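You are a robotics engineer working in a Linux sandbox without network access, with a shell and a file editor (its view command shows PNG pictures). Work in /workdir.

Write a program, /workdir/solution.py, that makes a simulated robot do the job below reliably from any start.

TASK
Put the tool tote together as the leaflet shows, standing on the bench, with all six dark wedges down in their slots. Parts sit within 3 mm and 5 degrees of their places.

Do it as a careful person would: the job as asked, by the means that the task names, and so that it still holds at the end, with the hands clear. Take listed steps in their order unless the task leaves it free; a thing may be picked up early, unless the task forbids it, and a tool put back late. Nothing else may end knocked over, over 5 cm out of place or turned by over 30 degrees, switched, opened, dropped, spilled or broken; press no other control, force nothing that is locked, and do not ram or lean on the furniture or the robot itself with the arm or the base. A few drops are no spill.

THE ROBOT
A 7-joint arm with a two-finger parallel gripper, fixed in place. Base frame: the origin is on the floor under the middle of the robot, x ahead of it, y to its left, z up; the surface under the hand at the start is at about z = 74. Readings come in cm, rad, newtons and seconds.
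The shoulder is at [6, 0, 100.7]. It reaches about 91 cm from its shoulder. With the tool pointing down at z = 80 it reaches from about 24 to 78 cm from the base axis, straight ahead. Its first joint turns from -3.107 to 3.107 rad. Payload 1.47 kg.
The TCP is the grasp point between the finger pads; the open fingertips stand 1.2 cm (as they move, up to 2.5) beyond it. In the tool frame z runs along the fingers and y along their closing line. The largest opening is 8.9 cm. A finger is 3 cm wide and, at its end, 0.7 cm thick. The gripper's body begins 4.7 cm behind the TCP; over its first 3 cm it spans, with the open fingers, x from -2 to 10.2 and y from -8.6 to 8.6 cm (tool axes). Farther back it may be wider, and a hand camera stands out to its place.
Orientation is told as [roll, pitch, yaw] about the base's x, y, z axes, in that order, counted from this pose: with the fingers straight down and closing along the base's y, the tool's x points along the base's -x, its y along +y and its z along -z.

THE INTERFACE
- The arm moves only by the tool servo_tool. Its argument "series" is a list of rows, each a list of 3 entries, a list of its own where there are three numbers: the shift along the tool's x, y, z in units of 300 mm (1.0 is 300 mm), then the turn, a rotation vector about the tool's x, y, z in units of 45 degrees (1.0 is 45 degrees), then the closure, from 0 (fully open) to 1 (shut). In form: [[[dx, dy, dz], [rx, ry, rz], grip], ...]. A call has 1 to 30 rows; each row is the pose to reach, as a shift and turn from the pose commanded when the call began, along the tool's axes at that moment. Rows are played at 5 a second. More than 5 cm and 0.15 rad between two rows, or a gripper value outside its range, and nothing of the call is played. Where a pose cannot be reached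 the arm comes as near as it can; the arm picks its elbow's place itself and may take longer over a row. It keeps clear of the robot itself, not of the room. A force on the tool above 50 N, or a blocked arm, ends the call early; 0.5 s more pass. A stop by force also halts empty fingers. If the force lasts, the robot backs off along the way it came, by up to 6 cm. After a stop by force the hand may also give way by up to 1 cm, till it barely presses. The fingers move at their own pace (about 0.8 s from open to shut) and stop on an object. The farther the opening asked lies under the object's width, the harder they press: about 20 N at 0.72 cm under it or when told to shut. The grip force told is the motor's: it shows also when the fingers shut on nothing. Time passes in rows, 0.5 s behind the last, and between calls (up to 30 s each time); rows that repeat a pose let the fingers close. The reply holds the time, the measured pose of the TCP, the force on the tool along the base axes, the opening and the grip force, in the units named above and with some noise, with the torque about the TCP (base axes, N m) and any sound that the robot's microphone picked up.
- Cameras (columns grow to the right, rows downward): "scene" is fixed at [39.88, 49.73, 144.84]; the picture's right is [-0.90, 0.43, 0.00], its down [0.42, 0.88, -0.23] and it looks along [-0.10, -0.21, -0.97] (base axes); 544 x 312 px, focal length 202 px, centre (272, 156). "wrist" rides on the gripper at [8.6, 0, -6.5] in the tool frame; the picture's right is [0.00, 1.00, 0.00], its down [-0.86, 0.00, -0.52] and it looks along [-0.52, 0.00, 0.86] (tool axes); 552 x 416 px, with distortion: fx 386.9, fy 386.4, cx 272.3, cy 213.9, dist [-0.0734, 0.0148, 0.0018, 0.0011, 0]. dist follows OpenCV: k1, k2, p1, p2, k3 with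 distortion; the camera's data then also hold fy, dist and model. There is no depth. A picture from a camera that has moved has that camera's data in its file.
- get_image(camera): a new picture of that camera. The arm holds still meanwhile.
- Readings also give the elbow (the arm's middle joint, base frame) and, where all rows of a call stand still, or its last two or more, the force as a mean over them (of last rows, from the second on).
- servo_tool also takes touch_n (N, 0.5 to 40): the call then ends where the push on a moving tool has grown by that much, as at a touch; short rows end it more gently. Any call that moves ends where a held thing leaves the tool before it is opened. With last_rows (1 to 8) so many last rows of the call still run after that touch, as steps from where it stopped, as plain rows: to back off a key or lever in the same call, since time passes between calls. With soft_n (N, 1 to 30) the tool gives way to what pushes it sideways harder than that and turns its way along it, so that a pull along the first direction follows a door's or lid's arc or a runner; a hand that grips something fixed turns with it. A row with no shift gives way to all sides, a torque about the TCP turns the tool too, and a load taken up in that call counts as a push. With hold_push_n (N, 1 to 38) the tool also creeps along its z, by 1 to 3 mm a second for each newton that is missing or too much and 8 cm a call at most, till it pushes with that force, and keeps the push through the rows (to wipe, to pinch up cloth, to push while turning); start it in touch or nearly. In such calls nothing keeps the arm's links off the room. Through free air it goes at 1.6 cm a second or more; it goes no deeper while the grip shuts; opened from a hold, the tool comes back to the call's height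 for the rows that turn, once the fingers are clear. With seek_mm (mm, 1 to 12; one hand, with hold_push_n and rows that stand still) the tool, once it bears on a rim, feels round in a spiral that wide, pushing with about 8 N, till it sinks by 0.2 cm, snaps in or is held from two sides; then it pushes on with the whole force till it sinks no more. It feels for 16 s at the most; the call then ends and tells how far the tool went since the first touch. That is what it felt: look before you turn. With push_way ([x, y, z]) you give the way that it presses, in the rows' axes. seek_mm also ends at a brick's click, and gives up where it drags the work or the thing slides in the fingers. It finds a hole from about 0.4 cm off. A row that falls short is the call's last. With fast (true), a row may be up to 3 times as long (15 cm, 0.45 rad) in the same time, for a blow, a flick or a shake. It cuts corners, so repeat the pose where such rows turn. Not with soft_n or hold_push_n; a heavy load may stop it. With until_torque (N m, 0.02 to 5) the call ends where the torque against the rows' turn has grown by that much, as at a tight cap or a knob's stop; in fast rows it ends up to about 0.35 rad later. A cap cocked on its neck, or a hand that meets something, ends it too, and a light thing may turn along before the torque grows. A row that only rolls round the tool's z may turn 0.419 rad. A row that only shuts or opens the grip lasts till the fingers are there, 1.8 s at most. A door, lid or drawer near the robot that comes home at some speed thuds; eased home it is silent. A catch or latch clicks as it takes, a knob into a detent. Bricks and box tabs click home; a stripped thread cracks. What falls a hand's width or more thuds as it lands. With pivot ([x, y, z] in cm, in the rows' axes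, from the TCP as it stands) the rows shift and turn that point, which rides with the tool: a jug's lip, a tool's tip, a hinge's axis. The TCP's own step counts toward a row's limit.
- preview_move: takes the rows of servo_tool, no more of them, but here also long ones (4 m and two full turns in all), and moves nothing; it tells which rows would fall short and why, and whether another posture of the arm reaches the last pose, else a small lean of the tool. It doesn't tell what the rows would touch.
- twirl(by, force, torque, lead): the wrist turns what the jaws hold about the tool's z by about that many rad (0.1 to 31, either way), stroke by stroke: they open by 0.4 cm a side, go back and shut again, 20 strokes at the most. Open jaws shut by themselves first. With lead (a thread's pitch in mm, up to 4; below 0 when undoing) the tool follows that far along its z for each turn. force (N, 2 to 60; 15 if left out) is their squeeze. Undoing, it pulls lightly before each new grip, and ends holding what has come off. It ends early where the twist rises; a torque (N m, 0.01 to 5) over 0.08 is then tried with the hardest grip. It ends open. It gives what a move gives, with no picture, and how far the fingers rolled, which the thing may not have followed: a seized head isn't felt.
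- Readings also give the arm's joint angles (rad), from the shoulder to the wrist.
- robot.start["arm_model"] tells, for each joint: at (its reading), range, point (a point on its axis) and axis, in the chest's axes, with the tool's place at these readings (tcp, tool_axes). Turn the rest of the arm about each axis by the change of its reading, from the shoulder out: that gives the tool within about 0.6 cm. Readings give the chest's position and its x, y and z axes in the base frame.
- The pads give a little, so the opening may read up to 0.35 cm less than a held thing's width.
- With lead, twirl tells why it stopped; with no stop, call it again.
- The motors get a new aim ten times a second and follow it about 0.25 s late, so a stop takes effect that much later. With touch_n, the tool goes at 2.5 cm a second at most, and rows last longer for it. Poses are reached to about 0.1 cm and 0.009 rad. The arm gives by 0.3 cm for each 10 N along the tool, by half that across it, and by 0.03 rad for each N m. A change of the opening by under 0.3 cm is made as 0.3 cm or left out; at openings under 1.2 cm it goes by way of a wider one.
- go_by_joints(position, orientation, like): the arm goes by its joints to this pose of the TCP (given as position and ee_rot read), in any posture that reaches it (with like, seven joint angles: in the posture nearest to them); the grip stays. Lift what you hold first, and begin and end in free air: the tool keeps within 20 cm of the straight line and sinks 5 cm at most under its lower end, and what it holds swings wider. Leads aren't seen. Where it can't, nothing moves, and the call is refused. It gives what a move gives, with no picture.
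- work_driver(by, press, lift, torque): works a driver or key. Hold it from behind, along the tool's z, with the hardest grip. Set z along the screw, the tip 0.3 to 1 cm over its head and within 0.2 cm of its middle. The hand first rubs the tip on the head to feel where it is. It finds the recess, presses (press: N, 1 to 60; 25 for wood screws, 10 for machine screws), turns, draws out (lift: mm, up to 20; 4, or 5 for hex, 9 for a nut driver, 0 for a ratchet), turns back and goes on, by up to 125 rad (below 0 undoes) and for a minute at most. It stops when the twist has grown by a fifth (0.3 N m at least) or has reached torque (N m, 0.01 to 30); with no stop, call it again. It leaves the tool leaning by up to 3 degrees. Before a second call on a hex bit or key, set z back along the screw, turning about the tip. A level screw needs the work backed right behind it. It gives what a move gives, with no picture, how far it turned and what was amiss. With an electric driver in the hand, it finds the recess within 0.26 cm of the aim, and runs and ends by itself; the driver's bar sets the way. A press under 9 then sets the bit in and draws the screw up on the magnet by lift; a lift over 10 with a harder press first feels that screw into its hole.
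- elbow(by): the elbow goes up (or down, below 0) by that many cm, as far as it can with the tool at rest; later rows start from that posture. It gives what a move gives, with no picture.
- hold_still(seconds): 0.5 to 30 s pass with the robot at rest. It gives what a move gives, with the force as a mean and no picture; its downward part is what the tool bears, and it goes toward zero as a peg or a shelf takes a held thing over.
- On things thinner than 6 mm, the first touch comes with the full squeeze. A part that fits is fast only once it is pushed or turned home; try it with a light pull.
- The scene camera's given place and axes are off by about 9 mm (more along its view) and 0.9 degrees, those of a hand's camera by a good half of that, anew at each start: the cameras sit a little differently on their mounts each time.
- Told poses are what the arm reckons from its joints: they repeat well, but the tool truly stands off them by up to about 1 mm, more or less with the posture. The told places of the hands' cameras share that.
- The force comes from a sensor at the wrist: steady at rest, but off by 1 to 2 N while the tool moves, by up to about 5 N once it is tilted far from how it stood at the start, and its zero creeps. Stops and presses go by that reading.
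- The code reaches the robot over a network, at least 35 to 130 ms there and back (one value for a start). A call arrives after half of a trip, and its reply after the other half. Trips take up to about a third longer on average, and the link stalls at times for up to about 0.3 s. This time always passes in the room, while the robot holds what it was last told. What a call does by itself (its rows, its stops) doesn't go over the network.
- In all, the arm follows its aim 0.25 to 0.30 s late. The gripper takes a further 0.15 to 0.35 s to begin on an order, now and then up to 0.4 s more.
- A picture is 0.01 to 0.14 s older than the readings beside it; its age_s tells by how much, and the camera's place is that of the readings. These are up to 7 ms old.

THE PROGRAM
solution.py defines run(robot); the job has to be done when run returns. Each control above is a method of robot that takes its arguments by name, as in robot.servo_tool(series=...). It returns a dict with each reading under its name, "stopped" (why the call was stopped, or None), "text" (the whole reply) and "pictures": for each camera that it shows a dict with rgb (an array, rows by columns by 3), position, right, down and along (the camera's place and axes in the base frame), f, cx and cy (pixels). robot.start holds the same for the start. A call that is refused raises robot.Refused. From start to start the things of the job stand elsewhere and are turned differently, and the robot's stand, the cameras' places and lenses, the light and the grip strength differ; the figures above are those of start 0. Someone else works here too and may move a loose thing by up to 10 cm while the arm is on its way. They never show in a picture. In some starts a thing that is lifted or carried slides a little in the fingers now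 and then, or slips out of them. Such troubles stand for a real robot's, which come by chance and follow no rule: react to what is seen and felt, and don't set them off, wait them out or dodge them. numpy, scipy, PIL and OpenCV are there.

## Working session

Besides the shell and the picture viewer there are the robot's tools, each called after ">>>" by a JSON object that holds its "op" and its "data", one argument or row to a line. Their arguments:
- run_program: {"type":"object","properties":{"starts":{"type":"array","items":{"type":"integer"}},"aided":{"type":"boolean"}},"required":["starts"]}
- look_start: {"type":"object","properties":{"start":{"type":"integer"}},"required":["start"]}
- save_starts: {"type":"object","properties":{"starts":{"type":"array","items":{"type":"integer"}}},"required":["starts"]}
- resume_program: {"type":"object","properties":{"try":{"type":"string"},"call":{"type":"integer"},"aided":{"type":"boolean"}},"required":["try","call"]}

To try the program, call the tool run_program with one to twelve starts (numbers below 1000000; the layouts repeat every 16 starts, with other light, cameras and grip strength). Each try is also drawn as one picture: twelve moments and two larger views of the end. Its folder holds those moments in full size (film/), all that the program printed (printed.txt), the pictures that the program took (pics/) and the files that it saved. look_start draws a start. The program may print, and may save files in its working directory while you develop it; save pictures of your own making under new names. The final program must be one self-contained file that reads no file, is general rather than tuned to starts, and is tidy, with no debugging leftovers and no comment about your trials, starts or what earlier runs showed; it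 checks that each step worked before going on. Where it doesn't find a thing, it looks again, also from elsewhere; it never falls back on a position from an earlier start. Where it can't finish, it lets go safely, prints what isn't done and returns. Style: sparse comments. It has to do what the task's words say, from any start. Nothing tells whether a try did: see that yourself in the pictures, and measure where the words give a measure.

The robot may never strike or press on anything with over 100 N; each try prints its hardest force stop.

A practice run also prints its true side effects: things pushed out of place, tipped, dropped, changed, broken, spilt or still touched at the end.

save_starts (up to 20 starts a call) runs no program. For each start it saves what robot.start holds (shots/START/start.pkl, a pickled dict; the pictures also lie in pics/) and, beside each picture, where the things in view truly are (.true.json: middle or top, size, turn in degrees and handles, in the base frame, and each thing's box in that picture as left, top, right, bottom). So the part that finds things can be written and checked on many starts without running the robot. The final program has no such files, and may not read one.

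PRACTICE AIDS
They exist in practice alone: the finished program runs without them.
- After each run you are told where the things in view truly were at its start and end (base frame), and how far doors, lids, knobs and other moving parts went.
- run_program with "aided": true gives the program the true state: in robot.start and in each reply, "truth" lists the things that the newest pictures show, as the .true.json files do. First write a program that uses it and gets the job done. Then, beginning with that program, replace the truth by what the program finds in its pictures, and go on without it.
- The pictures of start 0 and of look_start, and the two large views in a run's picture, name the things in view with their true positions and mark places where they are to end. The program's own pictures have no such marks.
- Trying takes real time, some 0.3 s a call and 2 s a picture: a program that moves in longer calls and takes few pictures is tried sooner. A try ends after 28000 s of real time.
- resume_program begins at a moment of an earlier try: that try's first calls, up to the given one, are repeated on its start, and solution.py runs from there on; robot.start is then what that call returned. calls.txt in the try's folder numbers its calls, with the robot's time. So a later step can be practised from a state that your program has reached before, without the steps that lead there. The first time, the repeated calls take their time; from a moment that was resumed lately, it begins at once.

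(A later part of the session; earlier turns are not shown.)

```bash
cd /workdir && cat src/60_job.py
```

```text
# ---------------------------------------------------------------- handling

# Offsets to try in turn where a part does not enter: the way it can slide in the fingers, and square to that.
NUDGES = 0.06 * np.array([(0, 0), (0, 0), (1, 0), (-1, 0), (0, 0.8), (0, -0.8), (2, 0), (-2, 0),
                          (0, 0), (3, 0), (-3, 0), (1, 0.8), (-1, -0.8), (1, -0.8), (-1, 0.8)])
LAG = np.repeat([0.1, 0.009], 3)


class Handler(Planner):
    """Takes things, sets them down and fits them."""

    def __init__(self, robot):
        super().__init__(robot)
        self.entered, self.fallen = None, False

    def take(self, plan):
        """Grips the thing as planned, after a last look at it."""
        arm, thing = self.arm, plan.thing
        thing.T = thought = thing.T @ plan.twin
        self.travel(thing.T @ plan.grip @ shift(0, 0, -HOVER), plan.width + SPARE)
        self.look()
        if any(other.lost for other in self.things) or norm(thing.skin - carry(thought, thing.shape.skin)).max() > 0.8:
            raise Trouble('things have moved')
        grip = thing.T @ plan.grip
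        if not self.go([grip @ shift(0, 0, -k) for k in (4.5, 3.5, 2.7, 2, 1.4, 0.9, 0.5, 0.2, 0)], touch_n=6):
            if norm(arm.T[:3, 3] - grip[:3, 3]) > 0.3:
                arm.move(grip @ shift(0, 0, -HOVER))
                thing.lost = True
                raise Trouble('the fingers met something')
            arm.move(shift(0.1 * Z) @ arm.T)
        arm.set_opening(0)
        self.width = plan.width
        if not -0.5 < arm.opening - plan.width < 0.25:
            self.let_go()
            thing.lost = True
            raise Trouble(f'no grip on the {thing.shape.name}')
        self.held, self.fallen = thing, abs(thing.T[2, 2]) < 0.9
        self.hold = self.first_hold = between_pads(inv(arm.measured) @ thing.T, inv(plan.G))
        self.look()

    def let_go(self):
        arm, self.held = self.arm, None
        arm.set_opening(self.width + SPARE)
        arm.follow([arm.T @ shift(0, 0, -k) for k in (0.4, 1, 2, 3, 4.5, HOVER)])

    def creep(self, way, length, most):
        """Goes on by single millimetres till the push reaches `most`. Tells whether it went all the way."""
        rest = self.arm.force()
        for _ in range(max(1, round(length / 0.1))):
            if not self.go([shift(0.1 * way) @ self.arm.T] * 4) or (rest - self.arm.felt) @ way > most:
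                return False
        return True

    def set_down(self, T):
        self.travel(shift(2.5 * Z) @ T @ inv(self.hold))
        self.look()
        over = shift(1.6 * Z) @ T @ inv(self.hold)
        self.go(line(self.arm.T, over, 0.4, 0.05) + line(over, shift(-1.1 * Z) @ over, 0.25), touch_n=4)
        self.creep(-Z, 2.5, 0.6)
        thing = self.held
        self.let_go()
        thing.T = T
        self.look()
        thing.lost |= thing.shape is SIDE and self.fallen and abs(T[2, 2]) > 0.9  # which face has the grooves shows best now

    def slide(self, T):
        """Slides the held bottom over the bench."""
        self.go(line(self.arm.T, T @ inv(self.hold), 0.3), touch_n=8)
        self.let_go()
        self.look()

    def drag(self, thing):
        """Draws a thing that cannot be gripped into the open with the shut fingertips."""
        arm, poses = self.arm, self.plan_dragging(thing)
        if poses is None:
            raise Trouble(f'the {thing.shape.name} cannot be moved')
        self.travel(poses[0] @ shift(0, 0, -4), 0)
        self.go(line(arm.T, shift(0.4 * Z) @ poses[0], 0.4), touch_n=4)
        self.creep(-Z, 1.0, 3)
        step = shift(poses[1][:3, 3] - poses[0][:3, 3])
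        self.go(line(arm.T, step @ arm.T, 0.3), touch_n=8)
        self.go(line(arm.T, arm.T @ shift(0, 0, -4)))
        thing.T, thing.lost = step @ thing.T, True

    def aim(self, seat, left):
        """Where the held part is to stand before a gate."""
        way, closing = self.way_out(seat), self.arm.T[:3, 1]
        sliding = unit(np.cross(way, Z if seat.shape is END else closing))
        main, other = NUDGES[seat.misses % len(NUDGES)] * (2.5 if seat.shape is WEDGE else 1)
        if seat.rise:
            main, other = 2 * other, main
        offset = main * sliding + other * np.cross(way, sliding) * (seat.shape is not END)
        if seat.shape is SIDE:
            offset -= 0.02 * self.bottom.T[:3, :3] @ seat.aside  # the groove's inner wall guides it, the outer does not
        return shift(offset) @ self.place_of(seat, left) @ seat.stance

    def align(self, seat, gate):
        """Brings the held part square before a gate. Returns how far it is from it.

        The servo comes to rest up to half a millimetre off, anew after each small detour;
        so it makes detours until the picture shows the part in line.
        """
        arm, thing, R = self.arm, self.held, self.bottom.T[:3, :3]
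        way, aside = R @ seat.way, R @ seat.aside
        leads = [-14 * seat.way + 0.8 * Z] if seat.shape is HANDLE else seat.leads
        across = np.eye(3) - np.outer(way, way) - (np.outer(Z, Z) if seat.shape is END else 0)
        slack = np.where(seat.aside, 1, 2 if seat.rise else 1) * (3 if seat.shape is WEDGE else 1)
        errors = [np.zeros(6)]
        for k in range(7):
            lag = np.clip(np.mean(errors[1:] or errors, 0), -LAG, LAG)
            goal = self.aim(seat, gate + 0.28) @ inv(self.hold) @ shift(-lag[:3]) @ spin(-lag[3:])
            if gate == seat.gates[0]:
                detour = shift(0.9 * way + 0.35 * (aside + np.cross(way, aside))) @ goal @ spin([0.025] * 3)
            else:
                hole = carry(self.place_of(seat), 10.7 * seat.way + 0.8 * Z)
                detour = shift(0.4 * way) @ spin_about(hole, 0.025 * (aside + np.cross(way, aside))) @ goal
            if seat.shape is END:
                goal = shift(0.2 * Z) @ goal
            back = shift(0.4 * way) @ arm.T
            self.go([back] + line(back, detour, 0.5) + [detour] + line(detour, goal, 0.4) + [goal])
            if seat.shape is END:
                self.creep(-Z, 0.7, 1.5)
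            commanded, view = arm.T, self.look()
            if self.bottom.lost:
                raise Trouble('the tote has moved')
            off = inv(commanded) @ view.tool
            errors.append(np.r_[off[:3, 3], rotvec(off)])
            left = self.depth_left(seat, thing.T) - seat.rise / 2
            wanted = self.aim(seat, left)
            miss = carry(thing.T, leads) - carry(wanted, leads)
            if seat.shape is END:  # it stands on the bench, whatever height the picture suggests
                rays = carry(wanted, leads) - view.T[:3, 3]
                miss -= rays * miss[:, 2:] / rays[:, 2:]
            miss, skew = (np.abs(miss @ across @ R) / slack).max(), norm(rotvec(inv(wanted) @ thing.T)) / slack.min()
            if max(miss / 0.03, skew / 0.007) < 1 + 0.18 * k:
                break
        return left - gate

    def heel_and_toe(self, seat, gap):
        """Lowers a board's heel into its groove, moves it up to the groove's floor, and brings the toe in as well."""
        along = unit(np.subtract(*carry(self.held.T, seat.leads)) * [1, 1, 0])
        if not self.creep(-Z, gap + 0.6 * seat.rise, 1.2):
            return False
        self.creep(along, 0.3 if seat.shape is SIDE else 0.4, 1.0)
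        if not self.creep(-Z, 0.9 * seat.rise, 1.5 if seat.shape is SIDE else 3):
            return False
        T = self.held.T
        level = shift(-0.1 * along) @ T @ spin_about(seat.leads[1], -rotvec(seat.stance)) @ inv(T)
        return self.go(line(self.arm.T, level @ self.arm.T, 0.3, 0.015))

    def withdraw(self, seat, left):
        """Draws the held part straight back till its leads have this much left."""
        way, thing = self.way_out(seat), self.held
        depths = (carry(thing.T, seat.leads) - carry(self.place_of(seat), seat.leads)) @ way
        least = self.depth_left(seat, thing.T) if seat.shape is HANDLE else depths.min()
        self.go(line(self.arm.T, shift(max(0.2, left - least) * way) @ self.arm.T, 0.3), touch_n=12)

    def enter(self, seat, gate):
        thing = self.held
        for _ in range(7):
            gap = self.align(seat, gate)
            if seat.rise:
                free = self.heel_and_toe(seat, gap)
            else:
                depth, most = {END: (0.8, 6), WEDGE: (0.4, 5), HANDLE: (0.4, 2)}[seat.shape]
                free = self.creep(-self.way_out(seat), max(gap, 0) + depth, most)
            self.look()
            if (free and self.depth_left(seat, thing.T) < gate - 0.18
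                    and (not seat.rise or self.astray(seat, thing.T) < 0.35)):
                seat.misses, self.entered = 0, thing
                return
            seat.misses += 1
            self.withdraw(seat, gate + 0.6)
        raise Trouble(f'the {seat.shape.name} does not enter')

    def pass_ledge(self, seat):
        """Brings a side past the tops of its grooves' outer walls, which begin lower than the inner ones."""
        arm, thing = self.arm, self.held
        for nudge in 0.03, 0.08, 0.05, 0.13:
            start = shift(-nudge * self.bottom.T[:3, :3] @ seat.aside) @ self.place_of(seat, 8.2) @ inv(thing.T) @ arm.T
            self.go(line(arm.T, start, 0.25, 0.02) + [start] + line(start, shift(-1.2 * Z) @ start, 0.2), touch_n=5)
            self.look()
            if self.astray(seat, thing.T) < 0.25 and self.depth_left(seat, thing.T) < 7.3:
                return
            self.withdraw(seat, 8.2)

    def advance(self, seat, left):
        """Slides the held part along its way till this much is left; draws it out again where it sticks."""
        arm, thing, stride, snags = self.arm, self.held, 2.0, 0
        way, now = self.way_out(seat), self.depth_left(seat, thing.T)
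        while now > left + 0.15:
            if snags > 3 or self.bottom.lost or self.astray(seat, thing.T) > 0.45:
                self.withdraw(seat, seat.start)
                self.entered = None
                raise Trouble(f'the {seat.shape.name} sticks')
            step, start = min(now - left, stride), self.place_of(seat, now) @ inv(self.hold) if snags else arm.T
            if not self.go(line(arm.T, start, 0.3) + line(start, shift(-step * way) @ start, 0.25), touch_n=7):
                self.go([shift(0.2 * way) @ arm.T] * 2)
            self.look()
            before, now = now, self.depth_left(seat, thing.T)
            stride, snags = (5.0, snags) if before - now > 0.5 * step else (1.0, snags + 1)

    def feed(self, seat, left):
        """Carries the bar on through the first end till this much is left.

        An end that it rubs leans over and binds it: so it goes tip down, and is eased where it binds.
        """
        arm, bar, rest, snags, way = self.arm, self.held, self.arm.force(), 0, self.way_out(seat)
        while (now := self.depth_left(seat, bar.T)) > left + 0.3:
            if snags > 8 or self.bottom.lost:
                raise Trouble('the handle bar sticks')
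            dip = spin_about(carry(self.place_of(seat), 10.7 * seat.way + 0.8 * Z), 0.03 * np.cross(way, Z))
            start, goal = (dip @ self.place_of(seat, depth) @ inv(self.hold) for depth in (now, max(left, now - 3)))
            self.go(line(arm.T, start, 0.4) + line(start, goal, 0.25), touch_n=2.5)
            if (arm.force() - rest) @ way > 1.5:
                back = shift(0.5 * way) @ arm.T
                self.go([shift(0.15 * side) @ back for side in (0 * Z, np.cross(way, Z), np.cross(Z, way), Z, -Z, 0 * Z)
                         for _ in range(2)])
            self.look()
            snags += self.depth_left(seat, bar.T) > now - 0.5

    def insert(self, seat, until):
        thing = self.held
        if thing is not self.entered:
            self.travel(self.approach(seat) @ inv(self.hold))
            self.look()
            home = self.place_of(seat, until) @ inv(self.hold)
            if not self.arm.solve(home)[1][0] or any(
                    hand_gap(part.shape, inv(home) @ part.T, self.width + 1, 0.2) < -0.05 for part in self.tote()):
                raise Trouble(f'the {seat.shape.name} has slid in the fingers')
            self.enter(seat, seat.gates[0])
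        way = self.way_out(seat)
        if seat.shape is HANDLE:
            self.feed(seat, max(until, seat.gates[1] + 0.7))
            if until < seat.gates[1]:
                self.enter(seat, seat.gates[1])
                self.creep(-way, self.depth_left(seat, thing.T) - until, 1.5)
        elif seat.shape is WEDGE:
            self.go(line(self.arm.T, shift((until + 0.3 - self.depth_left(seat, thing.T)) * Z) @ self.arm.T, 0.25),
                    touch_n=7)
            self.creep(-Z, until + 0.6, 2)
        else:
            if seat.shape is SIDE and self.depth_left(seat, thing.T) > 7.3:
                self.pass_ledge(seat)
            self.advance(seat, 0.3)
            self.creep(-way, 0.7, 5 if seat.shape is END else 2)
        self.leave(seat)

    def leave(self, seat):
        """Lets go of a part in its seat."""
        thing = self.held
        left = self.depth_left(seat, thing.T)
        self.let_go()
        self.check(seat, thing, [self.look()], left if seat.shape is HANDLE or (seat.shape is END and left > 0.5) else 0)

    def check(self, seat, thing, views, left=0.0):
        """Takes the thing to have this much depth left, unless the pictures show otherwise; seats it if it is home."""
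        others = [other for other in self.things if other is not thing]
        fit, *rivals = (Fit([Thing(thing.shape, T)], views, others, ANYHOW / 10, spans=NEAR) for T in (
            self.place_of(seat, left), thing.T,
            *(self.place_of(seat, depth) for depth in np.arange(0, min(seat.gates[-1], 4.5) + 0.3, 0.4))))
        rival = best_of(rivals + [Fit([thing], views, others, ANYHOW, spans=WIDE)])
        fit = rival if rival.merit > 1.35 * fit.merit + 3 else fit
        place, middle = self.place_of(seat), seat.shape.middle
        off = inv(place) @ fit.T
        thing.T, thing.lost, seat.thing, thing.seat = fit.T, fit.score < 0.27, None, None
        if (not thing.lost and norm(rotvec(off)) < 0.08
                and norm(carry(off, middle) - middle) < (0.15 if seat.shape is HANDLE else 0.25)):
            thing.T, seat.thing, thing.seat = place @ levelled(off, 0), thing, seat

    def press(self, seat, wedge):
        """Pushes a wedge that stands proud down with the shut fingertips, and feels where it ends."""
        arm, rows = self.arm, self.seat_grips(seat, seat.short)
        if not rows:
            raise Trouble('a wedge is out of reach')
        grip = self.place_of(seat) @ grasps_of(WEDGE).G[rows[0][0]]
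        over = shift(4.6 * Z) @ grip
        self.travel(over, 0)
        touched = not self.go(line(over, shift(0.4 * Z) @ grip, 0.15), touch_n=8)
        proud = max(0, hand(0)[0].gap(WEDGE, inv(arm.measured) @ self.place_of(seat)))
        self.go(line(arm.T, over) + line(over, over @ shift(0, 0, -2)), 4.0)
        wedge.T = self.place_of(seat, proud)
        self.check(seat, wedge, [self.look()], proud)
        wedge.lost |= not touched and not seat.thing

    def pushing_pose(self, seat, left):
        """A tool pose with the shut fingertips against the bar's tail when it is home, free from this far back."""
        way, tips = self.way_out(seat), np.concatenate(finger_blocks(0, -0.05)[::2])
        for lean, quarters in itertools.product((0, 0.25, -0.25), (1, 3, 0, 2)):
            outward = unit((self.bottom.T[:3, 3] + 14 * way - self.arm.shoulder) * [1, 1, 0])
            T = spin(lean * np.cross(outward, Z)) @ spin((heading(way) + quarters * QUARTER) * Z) @ DOWN
            corners = carry(T, tips)
            touching = carry(T, 2.4 * Z) * (1 - np.abs(Z)) - way * (way @ carry(T, 2.4 * Z) - (corners @ way).min())
            T = shift(carry(self.place_of(seat), 14 * seat.way + 0.35 * Z) - touching - corners[:, 2].min() * Z) @ T
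            poses = np.array([shift(depth * way + rise * Z) @ T for depth, rise in ((0, 0), (left, 0), (left, 4))])
            if self.arm.solve(poses)[1].all() and self.room(poses[1], 0) > 0.2:
                return T
        raise Trouble('the handle bar is out of reach')

    def push(self, seat, bar):
        """Pushes the bar home by its tail with the shut fingers: held fast, it would bind in its two holes."""
        arm = self.arm
        way, left = self.way_out(seat), self.depth_left(seat, bar.T)
        home = self.pushing_pose(seat, left + 0.8)
        self.travel(shift((left + 0.8) * way + 4 * Z) @ home, 0)
        self.travel(shift((left + 0.8) * way) @ home)
        for _ in range(8):
            view = self.look()
            left = self.depth_left(seat, bar.T)
            if left < 0.08 or bar.lost or self.bottom.lost:
                break
            step = left - 0.4 if left > 0.8 else left
            gap = (carry(bar.T, HANDLE.hull) @ way).max() - (carry(view.tool, finger_blocks(0, -0.05)[::2]) @ way).min()
            before = arm.measured[:3, 3] @ way
            self.go(line(arm.T, shift((gap - step) * way) @ arm.T, 0.2), touch_n=2.5)
            bar.T = shift(min(0, arm.measured[:3, 3] @ way - before - gap) * way) @ bar.T
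            self.go(line(arm.T, shift(0.6 * way) @ arm.T, 0.3))
        self.check(seat, bar, [self.look()], self.depth_left(seat, bar.T))
        self.go(line(arm.T, shift(4 * Z) @ arm.T))


# ---------------------------------------------------------------- the job

class Job(Handler):
    def __init__(self, robot):
        super().__init__(robot)
        self.put_aside, self.target = [], None

    def move_aside(self, thing, waiting=()):
        """Sets the thing down in a free place: upright, or else on a face from which it can be stood upright."""
        plan = self.plan_moving(thing)
        if not plan or plan.blockers & set(waiting):
            return self.drag(thing)
        self.carry_out(plan, self.set_down, waiting)

    def choose(self, seats):
        """The best of these seats to fill next, and a plan for it."""
        options = []
        for seat in seats:
            for seat.way in (X, -X) if seat.shape is HANDLE else (seat.way,):
                plan = self.plan_fitting(seat, self.loose(seat.shape), seat.start)
                options += [(plan, seat, seat.way)] if plan else []
        if not options:
            return seats[0], None
        plan, seat, seat.way = min(options, key=lambda option: option[0].cost)
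        return seat, plan

    def prepare(self):
        """Makes one move that is better made before the ends stand. Tells whether there was any."""
        if not list(self.good_sites(self.bottom.T[None], 0.5)):
            plan = self.plan_sliding()
            if plan:
                self.site = plan.goal
                self.carry_out(plan, self.slide)
                return True
        self.site = None
        for thing in self.loose():
            near = BOTTOM.gap(thing.shape, inv(self.bottom.T) @ thing.T, 12) < 12
            grips = np.argsort(self.grip_costs(thing.shape, thing.T))[:16]
            if (near and thing.shape is not END and thing not in self.put_aside
                    and not self.stays_at_hand(thing.shape, thing.T, grips)):
                self.put_aside.append(thing)
                self.move_aside(thing)
                return True
        return False

    def carry_out(self, plan, then, waiting=()):
        """Takes the thing and goes on with it; but first clears away one thing that is in the way."""
        if plan.blockers:
            return self.move_aside(min(plan.blockers, key=lambda other: other.shape.radius), [plan.thing, *waiting])
        self.take(plan)
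        then(plan.goal)

    def find_lost(self):
        """Finds a lost thing, and sees what else has been disturbed there. Tells whether any was lost."""
        thing = next((thing for thing in self.things if thing.lost), None)
        if thing:
            views = self.find_again(thing, [self.place_of(seat, left) for seat in self.open_seats(thing.shape)
                                            for left in np.arange(0, min(seat.gates[-1], 4), 0.8)])
            self.review(views)
            self.check_seats(views)
        return thing is not None

    def do_next(self):
        for _ in range(5):
            if not self.find_lost():
                break
        self.skyline = self.relief(self.things, 7)
        seats = self.open_seats()
        shape = seats[0].shape
        if not self.loose(shape):
            self.find_missing()
        if len(self.tote()) == 1 and self.prepare():
            return
        begun = [(seat, thing) for seat in seats for thing in self.loose(shape) if self.engaged(seat, thing.T)]
        seat, self.entered = begun[0] if begun else (None, None)
        if begun:
            if shape is HANDLE and self.depth_left(seat, self.entered.T) < 0:
                seat.way = -seat.way
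            left = self.depth_left(seat, self.entered.T)
            if shape is WEDGE:
                return self.press(seat, self.entered)
            if shape is HANDLE and left < seat.gates[1] - 0.2:
                return self.push(seat, self.entered)
            plan = self.plan_fitting(seat, [self.entered], left)
        else:
            seat, plan = self.choose(seats)
        if plan:
            self.target = seat
            self.carry_out(plan, functools.partial(self.insert, seat))
        elif self.loose(shape) and self.seat_grips(seat, seat.start) and not begun:
            self.move_aside(min(self.loose(shape), key=lambda thing: -thing.T[2, 2]))
        else:
            raise Trouble(f'no {shape.name} can be brought to its place')

    def free_hand(self):
        """Leaves what is held in its seat if it has entered, else in a free place or right below."""
        thing, seat = self.held, self.target
        if thing is self.bottom:
            self.let_go()
        elif thing and seat and seat.shape is thing.shape and (thing is self.entered or self.engaged(seat, thing.T)):
            self.leave(seat)
        elif thing:
            self.look()
            spot = self.spot_for_held()
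            if spot is not None:
                with contextlib.suppress(Trouble):
                    self.set_down(spot)
            if self.held:
                height = thing.corners[:, 2].min() - self.level
                self.go(line(self.arm.T, shift(-height * Z) @ self.arm.T, 0.3), touch_n=3)
                self.let_go()
                thing.lost = True

    def check_seats(self, views):
        """Reopens the seats whose parts are seen not to be in place."""
        for thing in self.tote():
            if thing.seat and Fit([thing], views, self.things, IN_PLAY, spans=(2, 2)).count > 25:
                self.check(thing.seat, thing, views)

    def inspect(self):
        frame = self.facing(self.bottom.T)
        views = [view for v, azimuth in ((-9, 0.9), (-9, -1.9), (9, -0.9), (9, 1.9))
                 for view in self.view(carry(frame, (0, v, 19)), 24, heading(frame[:, 0]) + azimuth)]
        self.move_tote(Fit(self.tote(), views, self.things, AS_A_WHOLE, spans=NEAR).move)
        self.check_seats(views)

    def assemble(self):
        most = idle = troubles = 0
        while self.open_seats() and idle < 24:
            try:
                self.free_hand()
                if troubles and troubles % 4 == 0:
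                    troubles += 1
                    self.inspect()
                self.unrest = 0.3 * min(max(0, troubles - 1), 5)
                self.do_next()
                if not self.open_seats():
                    self.inspect()
            except Trouble as trouble:
                troubles += 1
                print(f'Trying again: {trouble}.')
            idle += 1
            if len(self.tote()) > most:
                most, idle, troubles = len(self.tote()), 0, 0

    def stand_clear(self):
        self.free_hand()
        T = self.arm.T
        raised = self.raised(T, self.level + 32, self.arm.opening, min(self.room(T, self.arm.opening), 0.7) - 0.15)
        if raised:
            self.go(line(T, raised[0], 1.5), touch_n=12)


def run(robot):
    job = Job(robot)
    for steps in (job.survey, job.assemble), (job.stand_clear,):
        try:
            for step in steps:
                step()
        except (Trouble, robot.Refused) as trouble:
            print(f'Stopped: {trouble}.')
    missing = [seat.shape.name for step in job.steps for seat in step if not seat.thing]
    print('Not in place: ' + ', '.join(missing) if missing else 'The tote is assembled.')
```

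```bash
cd /workdir && cat src/30_arm.py src/40_bench.py
```

```text
# ---------------------------------------------------------------- arm

DOWN = pose(np.diag([-1.0, 1.0, -1.0]))
FULL = 8.88
LOWEST, HIGHEST = np.array([[-1.5, -1.3, -1, 0.5, -1.7, 0.2, -2.65], [2.0, 1.5, 1, 3.08, 1.7, 2.7, 2.65]])


class Trouble(Exception):
    """A step went otherwise than planned."""


class Arm:
    def __init__(self, robot):
        self.robot, self.reply, self.camera = robot, robot.start, Camera()
        model = robot.start['arm_model']
        chest = pose(np.transpose(robot.start['chest axes']), robot.start['chest position'])
        self.zero, self.pivots = np.array(model['at']), carry(chest, model['point'])
        self.axes = unit(np.array(model['axis']) @ chest[:3, :3].T)
        self.twists = [pose(np.cross(np.eye(3), axis), np.cross(pivot, axis)) * np.c_[[1, 1, 1, 0]]
                       for pivot, axis in zip(self.pivots, self.axes)]
        self.home = chest @ pose(np.transpose(model['tool_axes']), model['tcp'])
        self.shoulder = self.pivots[1]
        self.T, self.asked = self.measured, FULL

    @property
    def measured(self):
        return pose(Rotation.from_euler('xyz', self.reply['ee_rot']).as_matrix(), self.reply['position']) @ DOWN

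    @property
    def opening(self):
        return self.reply['opening']

    @property
    def joints(self):
        return np.array(self.reply['joint angles'])

    def forward(self, q):
        """Tool poses, and the joints' pivots and axes, for rows of joint angles."""
        T, pivots, axes = np.tile(np.eye(4), (len(q), 1, 1)), [], []
        for pivot, axis, K, angle in zip(self.pivots, self.axes, self.twists, (q - self.zero).T[..., None, None]):
            pivots.append(T[:, :3, :3] @ pivot + T[:, :3, 3])
            axes.append(T[:, :3, :3] @ axis)
            T = T @ (np.eye(4) + np.sin(angle) * K + (1 - np.cos(angle)) * (K @ K))
        return T @ self.home, np.stack(pivots, 1), np.stack(axes, 1)

    def solve(self, goals):
        """Joint angles with the elbow up for a stack of tool poses, and which of these are within reach."""
        goals = np.reshape(goals, (-1, 4, 4))
        azimuth = heading((goals[:, :3, 3] - 25 * goals[:, :3, 2] - self.shoulder).T)
        q = np.tile([0, 0.3, 0, 1.5, 0, 1.3, 0], (len(goals), 1))
        q[:, 0], q[:, 6] = azimuth, wrap(azimuth - heading(goals[:, :3, 0].T))
        used = [0, 1, 3, 4, 5, 6]
        for _ in range(12):
            T, pivots, axes = self.forward(q)
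            error = np.c_[goals[:, :3, 3] - T[:, :3, 3], 15 * np.cross(T[:, :3, :3], goals[:, :3, :3], axis=1).sum(2)]
            reached = norm(error) < 0.03
            if reached.all():
                break
            J = np.dstack([np.cross(axes, T[:, None, :3, 3] - pivots), 30 * axes])[:, used]
            change = np.linalg.solve(J @ J.transpose(0, 2, 1) + 0.5 * np.eye(6), J @ error[..., None])[..., 0]
            q[:, used] += change / np.maximum(1, np.abs(change).max(1) / 0.6)[:, None]
            q = np.clip(q, LOWEST, HIGHEST)
        return q, reached & (norm((pivots[:, 5] - self.shoulder)[:, :2]) > 15)

    def links(self, q):
        """Points in the forearm and the wrist for rows of joint angles."""
        pivots = self.forward(q)[1]
        return np.stack([pivots[:, 3], (pivots[:, 3] + pivots[:, 5]) / 2, pivots[:, 5], pivots[:, 6]], 1)

    def swing(self, A, B):
        """How far the hand has to turn between two poses, as its camera cannot pass on the robot's side."""
        bearings = heading((np.array([A, B])[:, :3, 3] - self.shoulder).T)
        return abs(np.subtract(*(bearings - wrap(bearings - heading(np.c_[A[:, 0], B[:, 0]])))))

    def between(self, qa, qb):
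        ends = self.forward(np.array([qa, qb]))[0]
        sweep = np.abs(qb - qa)
        n = int(max(norm(ends[0, :3, 3] - ends[1, :3, 3]) / 1.8, (sweep[0] + sweep[4:].sum()) / 0.1)) + 2
        return list(self.forward(np.linspace(qa, qb, n))[0])

    def follow(self, poses, opening=None, **options):
        """Plays the poses as rows. Tells whether the last was reached with no stop."""
        if opening is not None:
            self.asked = opening
        for first in range(0, len(poses), 25):
            part = poses[first:first + 25]
            rows = [[(D[:3, 3] / 30).tolist(), (rotvec(D) / (np.pi / 4)).tolist(), 1 - self.asked / FULL]
                    for D in inv(self.T) @ np.array(part)]
            self.reply = self.robot.servo_tool(series=rows, **options)
            self.T = part[-1]
            if self.reply['stopped'] or 'out of reach' in self.reply['text']:
                self.T = self.measured
                return False
        return True

    def move(self, goal, step=1.0, **options):
        return self.follow(line(self.T, goal, step, min(0.1, step / 12)), **options)

    def set_opening(self, opening):
        self.follow([self.T] * 3, opening)

    @property
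    def felt(self):
        return np.array(self.reply.get('mean force', self.reply['ft_force']))

    def force(self):
        self.follow([self.T] * 3)
        return self.felt

    def by_joints(self, goal):
        self.reply = self.robot.go_by_joints(
            position=goal[:3, 3].tolist(), like=self.solve(goal)[0][0].tolist(),
            orientation=Rotation.from_matrix((goal @ DOWN)[:3, :3]).as_euler('xyz').tolist())
        self.T = self.measured

    def picture(self):
        return View(self.robot.get_image(camera='wrist')['pictures']['wrist'], self.camera, self.opening)


@functools.lru_cache(None)
def hand_solids(opening):
    knuckle, half = tip_reach(opening) - 5.9, max(5, opening / 2 + 4.15)
    return Solid(finger_blocks(opening)), Solid([
        box(-2, 2, -half, half, -9, knuckle), box(-3.8, 3.8, -5.2, 5.2, -15, -7.7), box(-5, 5, -5, 5, -31, -15),
        box(6.8, 10.4, -2, 2, -8.8, -4.5), box(2, 8, -1, 1, -15, -7)])


def hand(opening):
    return hand_solids(round(float(opening), 1))


@functools.lru_cache(None)
def hand_skin(opening):
    fingers, body = hand(opening)
    return np.r_[skin_of(fingers.blocks, 1.3), skin_of(body.blocks, 2.4)]


def hand_gap(shape, T, opening, most):
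    """How far the hand is from a shape at T in the tool's frame; its body keeps some more room."""
    fingers, body = hand(opening)
    return min(fingers.gap(shape, T, most), body.gap(shape, T, most + 0.4) - 0.4)


# For each shape: the axis that the jaws close along, the width there, spots for the pads to cover,
# and whether a corner of the pads may have to do, as on things that lie flat.
PADS = {
    BOTTOM: [(Y, 2.6, [(x, y, 3.3) for x in (12.5, -12.5) for y in (2.6, -2.6)], False)],
    END: [(X, 1.4, [(0, 0, 14.6), (0, 5, 7), (0, -5, 7)], False), (Z, 1.2, [(1.35, 0, 0.6), (-1.35, 0, 0.6)], True)],
    SIDE: [(Y, 1.2, [(x, 0, z) for x in (0, -1.3, 1.3, -6, 6, -8.8, 8.8) for z in (1.5, 3.9)], False),
           (Z, 5.4, [(x, 0, 2.7) for x in (0, -6, 6)], True)],
    DIVIDER: [(Y, 1.2, [(x, 0, z) for x in (0, -3.8, 3.8) for z in (1.4, 2.6)], False),
              (Z, 4, [(x, 0, 2) for x in (0, -3.8, 3.8)], True)],
    HANDLE: [(Y, 2.4, [(x, 0, 0.8) for x in np.linspace(-12, 12, 17)], False),
             (Y, 2.4, [(0, 0, 0.8)], True), (Z, 1.6, [(x, 0, 0.8) for x in (0, -6, 6)], False)],
    WEDGE: [(Y, 2.4, [(0, 0, 3.2)], True), (X, 1.2, [(0, 0, 3.2)], True)],
}
FULL_BITES = [(0, bite) for bite in (1.4, 0.9, 0.55, 0.3, 0.1)]
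CORNER_BITES = list(itertools.product((0, -0.6, 0.6, -0.9, 0.9, -1.2, 1.2), (1.2, 0.8, 0.4, 0.25, 0.1, -0.05, -0.2)))


class Grasps:
    """The ways to hold a shape: tool poses in its frame, with their widths and the pads' area on it.

    Those of a family differ only in how much of the pads they use.
    """

    def __init__(self, shape):
        pad = at_height(floor_grid((-1.35, -1.1), (1.4, 2.3), 0.18), 0)[..., [0, 2, 1]].reshape(-1, 3)
        turns, found, families = np.linspace(0, 2 * np.pi, 48 if shape is WEDGE else 24, endpoint=False), [], {}
        for (axis, width, spots, corner), sign, turn in itertools.product(PADS[shape], (1, -1), turns):
            ahead = carry(spin(turn * axis), np.roll(axis, 1))
            R = np.c_[np.cross(sign * axis, ahead), sign * axis, ahead]
            for spot, (aside, bite) in itertools.product(spots, CORNER_BITES if corner else FULL_BITES):
                G = pose(R, spot) @ shift(aside, 0, bite - 2.35)
                area = 0.18 ** 2 * min(shape.inside(carry(G, pad + y * (width / 2 - 0.1) * Y)).sum() for y in (1, -1))
                if (area > (0.5 if corner else 1.2) and hand(width)[1].gap(shape, inv(G), 0.4) >= 0.4
                        and hand(width + 0.4)[0].gap(shape, inv(G), 0.1) >= 0.1):
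                    found.append((G, width, area, families.setdefault((width, sign, turn, spot), len(families))))
        self.G, self.width, self.area, self.family = map(np.array, zip(*found))


grasps_of = functools.lru_cache(None)(Grasps)

# ---------------------------------------------------------------- the bench

class Chart:
    """A figure for each spot of the ground round the robot."""
    CELL, LOW = 0.5, -130
    SPOTS = floor_grid((LOW, LOW), (-LOW, -LOW), CELL)

    def __init__(self, values):
        self.values = values

    @classmethod
    def cells(cls, points):
        return np.clip(((points[..., :2] - cls.LOW) / cls.CELL + 0.5).astype(int), 0, len(cls.SPOTS) - 1)

    @classmethod
    def covered(cls, outlines):
        image = np.zeros(cls.SPOTS.shape[:2], np.uint8)
        for points in outlines:
            cv2.fillConvexPoly(image, cv2.convexHull(cls.cells(points).astype(np.int32)), 1)
        return image

    @classmethod
    def distances(cls, covered):
        return cls(cv2.distanceTransform(1 - covered, cv2.DIST_L2, 5) * cls.CELL)

    def __call__(self, points):
        cells = self.cells(points)
        return self.values[cells[..., 1], cells[..., 0]]


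def cheapest_way(rates, places, first, last):
    """The cheapest chain of neighbouring cells in a grid, given each cell's place and its cost per cm."""
    cells, edges = np.arange(rates.size).reshape(rates.shape), []
    rates, places = rates.ravel(), places.reshape(rates.size, -1)
    for step in list(itertools.product((-1, 0, 1), repeat=3))[:13]:
        a, b = (cells[tuple(slice(max(0, k), n + min(0, k)) for k, n in zip(sign * np.array(step), cells.shape))].ravel()
                for sign in (1, -1))
        off = places[a] - places[b]
        costs = (norm(off[:, :-1]) + np.abs(off[:, -1]) + 0.01) * (rates[a] + rates[b])
        edges.append(np.c_[costs, a, b][costs < np.inf])
    costs, a, b = np.concatenate(edges).T
    graph = coo_matrix((costs, (a.astype(int), b.astype(int))), (rates.size,) * 2)
    towards, chain = csgraph.dijkstra(graph, False, cells[last], True)[1], [cells[first]]
    while towards[chain[-1]] >= 0:
        chain.append(towards[chain[-1]])
    return [np.unravel_index(cell, cells.shape) for cell in chain] if chain[-1] == cells[last] else None


class Bench:
    """Knows what stands where, and how to get about and look without touching it."""

    def __init__(self, robot):
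        self.arm = Arm(robot)
        self.things, self.level, self.floor = [], 74.0, 0.0
        self.bottom = self.outline = self.square = self.ahead = self.visited = self.fence = None
        self.held = self.hold = self.first_hold = self.width = None

    def of(self, shape):
        return [thing for thing in self.things if thing.shape is shape]

    def set_outline(self, points, ahead):
        """The bench reaches at least as far as these points; the key stand lies along its edge."""
        self.square = spin(heading(self.of(STAND)[0].T[:, 0]) * Z) if self.of(STAND) else np.eye(4)
        local = carry(inv(self.square), points)
        rectangle = carry(self.square, box(*np.c_[local.min(0), local.max(0)].ravel()))
        self.outline, self.ahead, self.visited = rectangle if self.of(STAND) else points, ahead[:2], self.arm.shoulder[None, :2]
        self.widen_fence(points)

    def widen_fence(self, points):
        """The hand keeps off the rack on the right and the wall behind, by staying near where things have stood."""
        left, rays = self.ahead[::-1] * [-1, 1], unit(points - self.arm.shoulder)[:, :2]
        k = np.arctan2(rays @ left, rays @ self.ahead).argmin()
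        self.visited = np.r_[self.visited, points[:, :2], points[:, :2] + 20 * left, [points[k, :2] + 18 * rays[k]]]
        self.fence = ConvexHull(self.visited).equations

    def beyond_fence(self, points):
        return (points[..., :2] @ self.fence[:, :2].T + self.fence[:, 2]).max(-1)

    def room(self, T, opening, most=2.0, floor=0.0):
        """The least gap round the hand at T and what it holds."""
        points = carry(T, np.concatenate([solid.hull for solid in hand(opening)]))
        least = min(points[:, 2].min() - self.level - floor, 11.5 - self.beyond_fence(points).max(), most)
        if self.held:
            least = min(least, carry(T @ self.hold, self.held.shape.hull)[:, 2].min() - self.level + 0.6)
        for thing in self.things:
            if thing is not self.held:
                there = inv(T) @ thing.T
                least = min(least, hand_gap(thing.shape, there, opening, most))
                if self.held:
                    least = min(least, self.held.shape.gap(thing.shape, inv(self.hold) @ there, most))
        return least

    def relief(self, things, margin):
        """How high a point has to be to clear these things by a margin; beyond the fence no height will do."""
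        heights = np.zeros(Chart.SPOTS.shape[:2], np.float32)
        for skin in (thing.skin for thing in things):
            np.maximum.at(heights, tuple(Chart.cells(skin).T[::-1]), skin[:, 2] + margin)
        size = 2 * round(margin / Chart.CELL) + 1
        heights = cv2.dilate(heights, cv2.getStructuringElement(cv2.MORPH_ELLIPSE, (size, size)))
        return Chart(np.where(Chart.distances(Chart.covered([self.visited])).values < 10, heights, 999))

    def low_way(self, goal, opening):
        """Poses that carry what is held low over the bare bench and round other things, or None.

        The way is sought over the tool's turn, and its distance and bearing from the robot.
        """
        arm, others = self.arm, [thing for thing in self.things if thing is not self.held]
        centre, ends = arm.shoulder * [1, 1, 0], np.array([arm.T, goal])
        stages = arm.forward(np.linspace(*arm.solve(ends)[0], 120))[0]
        stages[[0, -1]] = ends
        stages = np.array([pose((spin(-heading(T[:3, 3] - centre) * Z) @ T)[:3, :3]) for T in stages])
        turned = np.cumsum([0] + [norm(rotvec(inv(A) @ B)) + 1e-6 for A, B in zip(stages, stages[1:])])
        picked = np.searchsorted(turned, np.linspace(0, turned[-1], int(turned[-1] / 0.17) + 2))
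        end_radii, end_bearings = norm((ends[:, :3, 3] - centre)[:, :2]), heading((ends[:, :3, 3] - centre).T)
        radii, levels = np.union1d(np.arange(22, 80, 2), end_radii), self.level + np.arange(3, 46, 3.0)
        bearings = np.union1d(np.arange(end_bearings.min() - 0.4, end_bearings.max() + 0.4, 0.04), end_bearings)
        turns = np.array([spin(bearing * Z) for bearing in bearings])
        spots = centre + radii[:, None, None] * turns[:, :3, 0]
        wide, tight = self.relief(others, 2.5), self.relief(others, 1.0)
        nearness = 1 - Chart.distances(Chart.covered(thing.corners for thing in others)).values / 6
        beyond = Chart.distances(Chart.covered([self.outline])).values / 4
        harm = Chart(4 * nearness.clip(0) + 10 * beyond.clip(None, 1))
        rates, places = [], []
        for stage, angle in zip(stages[picked], turned[picked]):
            thing = underside(carry(stage @ self.hold, self.held.shape.skin), 1.5)
            points = np.r_[thing, underside(carry(stage, hand_skin(round(opening, 1))), 1.5)]
            points, sag = spots[:, :, None] + points @ turns[:, :3, :3].transpose(0, 2, 1), -thing[:, 2].min()
            at_end = np.any([(norm((spots - T[:3, 3])[..., :2]) < 5) & (abs(angle - own) < 0.1)
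                             for T, own in zip(ends, turned[[0, -1]])], 0)
            z = np.where(at_end, *((relief(points) - points[..., 2]).max(2) for relief in (tight, wide)))
            z = z.clip(self.level + 2 - points[0, 0, :, 2].min())
            reached = arm.solve([shift(centre + r * X + level * Z) @ stage for r in radii for level in levels])[1]
            options = np.where(reached.reshape(len(radii), 1, -1) & (levels > z[..., None] - 1.5), levels, np.inf).min(2)
            z = np.where(options < z + 1.5, z, options)
            drop = z - sag - self.level
            rates.append(1 + 0.3 * drop + (0.01 + harm(points[:, :, :len(thing)]).max(2)) * (1 + drop / 10))
            places.append(np.dstack([np.full(z.shape, 11 * angle), spots[..., :2], z.clip(None, 999)]))
        places = np.array(places)
        chain = cheapest_way(np.array(rates), places, *(
            (s, np.searchsorted(radii, r), np.searchsorted(bearings, b)) for s, r, b in zip((0, -1), end_radii, end_bearings)))
        if chain is None:
            return None
        stops, way = [shift(places[cell][1:]) @ turns[cell[2]] @ stages[picked[cell[0]]] for cell in chain], [arm.T]
        for A, B in zip([arm.T] + stops, stops + [goal]):
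            top = max(A[2, 3], B[2, 3])
            for T in shift((top - A[2, 3]) * Z) @ A, shift((top - B[2, 3]) * Z) @ B, B:
                way += line(way[-1], T, 0.25, 0.02) if np.abs(T - way[-1]).max() > 0.01 else []
        way = way[::5] + [goal]
        way[1:-1] = [blend(B, blend(A, C, 0.5), 0.5) for A, B, C in zip(way, way[1:], way[2:])]
        return way[1:]

    def raised(self, T, z, opening, tight):
        """A pose about over T at this height with a clear way between the two, and its joint angles."""
        inward, rise = unit((self.arm.shoulder - T[:3, 3]) * [1, 1, 0]), max(0, z - T[2, 3])
        back = -T[:3, 2] * [1, 1, 0] * min(rise, 8) / max(0.5, -T[2, 2])
        for lean in 0, back, 5 * np.cross(Z, inward), 5 * np.cross(inward, Z):
            options = np.array([shift(k * inward + lean + rise * Z) @ T for k in (0, 1, 2, 4, 7, 11, 16, -5, -10)])
            q, reached = self.arm.solve(options)
            top = options[reached.argmax()]
            if reached.any() and all(self.room(P, opening, 0.7) > tight for P in line(T, top, 1.5)):
                return top, q[reached.argmax()]

    def route(self, goal, opening):
        """The lowest clear way, in two parts: up and across by the joints, then down."""
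        here = self.arm.T
        tight = np.clip(min(self.room(here, opening), self.room(goal, opening)), -0.1, 0.7) - 0.15
        D = inv(here) @ goal
        if norm(D[:3, 3]) < 5 and norm(rotvec(D)) < 0.3:
            if all(self.room(T, opening, 0.7) > tight for T in line(here, goal)):
                return [], line(here, goal)
        way = self.held and self.low_way(goal, opening)
        if way and self.arm.solve(way)[1].all() and all(self.room(T, opening, 0.7) > tight for T in way):
            down = 1 + sum(1 for _ in itertools.takewhile(lambda T: norm((T - goal)[:2, 3]) < 0.3, way[-2::-1]))
            return way[:-down], way[-down:]
        for start in self.ways_out(opening, tight):
            for z in min(here[2, 3], goal[2, 3]) + np.array([0, 1.5, 3, 5, 7, 10, 13, 16, 20, 24, 29, 35]):
                tops = self.raised(start, z, opening, tight), self.raised(goal, z, opening, tight)
                if None in tops:
                    continue
                (A, qa), (B, qb) = tops
                across = self.arm.between(qa, qb)[1:-1] + [B]
                if all(self.room(T, opening, 1.3, self.floor) > 1.2 for T in across[::-1]):
                    out = [] if start is here else line(here, start, 0.5)
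                    return out + line(start, A, 1.5) + [A] + across + [B], line(B, goal, 1.5)
        raise Trouble('no clear way')

    def ways_out(self, opening, tight):
        """Where the hand may begin to rise: where it is, or after a small step out from under something."""
        here = self.arm.T
        yield here
        steps = [size * np.r_[np.cos(turn), np.sin(turn), 0.1] for size in (1.5, 4, 8) for turn in np.arange(8) * np.pi / 4]
        starts = (shift(step) @ here for step in [-4 * here[:3, 2], *steps])
        yield from itertools.islice((
            start for start in starts if self.arm.solve(start)[1][0]
            and all(self.room(T, opening, 0.7) > tight for T in line(here, start, 0.5))
            and self.raised(start, self.level + 24, opening, tight)), 2)

    def go(self, poses, opening=None, **options):
        """Follows the poses, minding that what is held stays in the fingers."""
        done = self.arm.follow(poses, opening, **options)
        if self.held:
            self.held.T = self.arm.T @ self.hold
            if not done:
                self.arm.force()
            if self.arm.opening < self.width - 0.55:
                thing, self.held = self.held, None
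                thing.T = self.arm.measured @ self.hold
                thing.T, thing.lost = shift((self.level - thing.corners[:, 2].min()) * Z) @ thing.T, True
                self.arm.move(shift(3 * Z) @ self.arm.T, touch_n=8)
                raise Trouble(f'the {thing.shape.name} slipped out')
        return done

    def travel(self, goal, opening=None):
        arm = self.arm
        if not self.held and abs(arm.joints[2]) > 0.35 and self.room(arm.T, arm.opening, 4) > 3.5:
            arm.by_joints(arm.T)
        across, down = self.route(goal, max(arm.opening, opening or 0))
        if self.floor:
            across, down = across + down, []
        if not self.go(across, opening) or not self.go(down, opening, touch_n=12):
            self.go(line(arm.T, shift(2 * Z) @ arm.T))
            raise Trouble('stopped on the way')
        if norm(arm.measured[:3, 3] - goal[:3, 3]) > 0.2:
            arm.T = arm.measured

    def viewpoint(self, target, distance, azimuth, slant=0.55):
        """A free tool pose from which the camera looks at the target, about as asked."""
        asked = np.array(list(itertools.product(np.arange(-7, 9) * np.pi / 8, (0.1, 0.32, 0.55, 0.8), (1, 1.2, 1.5))))
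        asked = asked[np.argsort(np.abs(asked[:, 0]) + 2 * np.abs(asked[:, 1] - slant) + 2 * asked[:, 2])]
        poses = np.array([shift(target) @ spin((azimuth + turn) * Z) @ DOWN @ spin((tilt - 0.544) * -Y)
                          @ pose(CAMERA[:3, :3]) @ shift(0, 0, -distance * far) @ inv(CAMERA)
                          for turn, tilt, far in asked])
        for T in poses[self.arm.solve(poses)[1]]:
            eye = (T @ CAMERA)[:3, 3]
            spots = target + np.outer(np.linspace(0.2, 1, 40), eye - target)
            if self.room(T, FULL, 2, self.floor) > 1.5 and all(
                    t.lost or t is self.held or t.shape.distance(carry(inv(t.T), spots)).min() > 0.3
                    for t in self.things):
                return T

    def view(self, target, distance, azimuth, slant=0.55):
        T = self.viewpoint(np.asarray(target, float), distance, azimuth, slant)
        if T is None:
            return []
        self.travel(T, FULL)
        return [self.arm.picture()]
```

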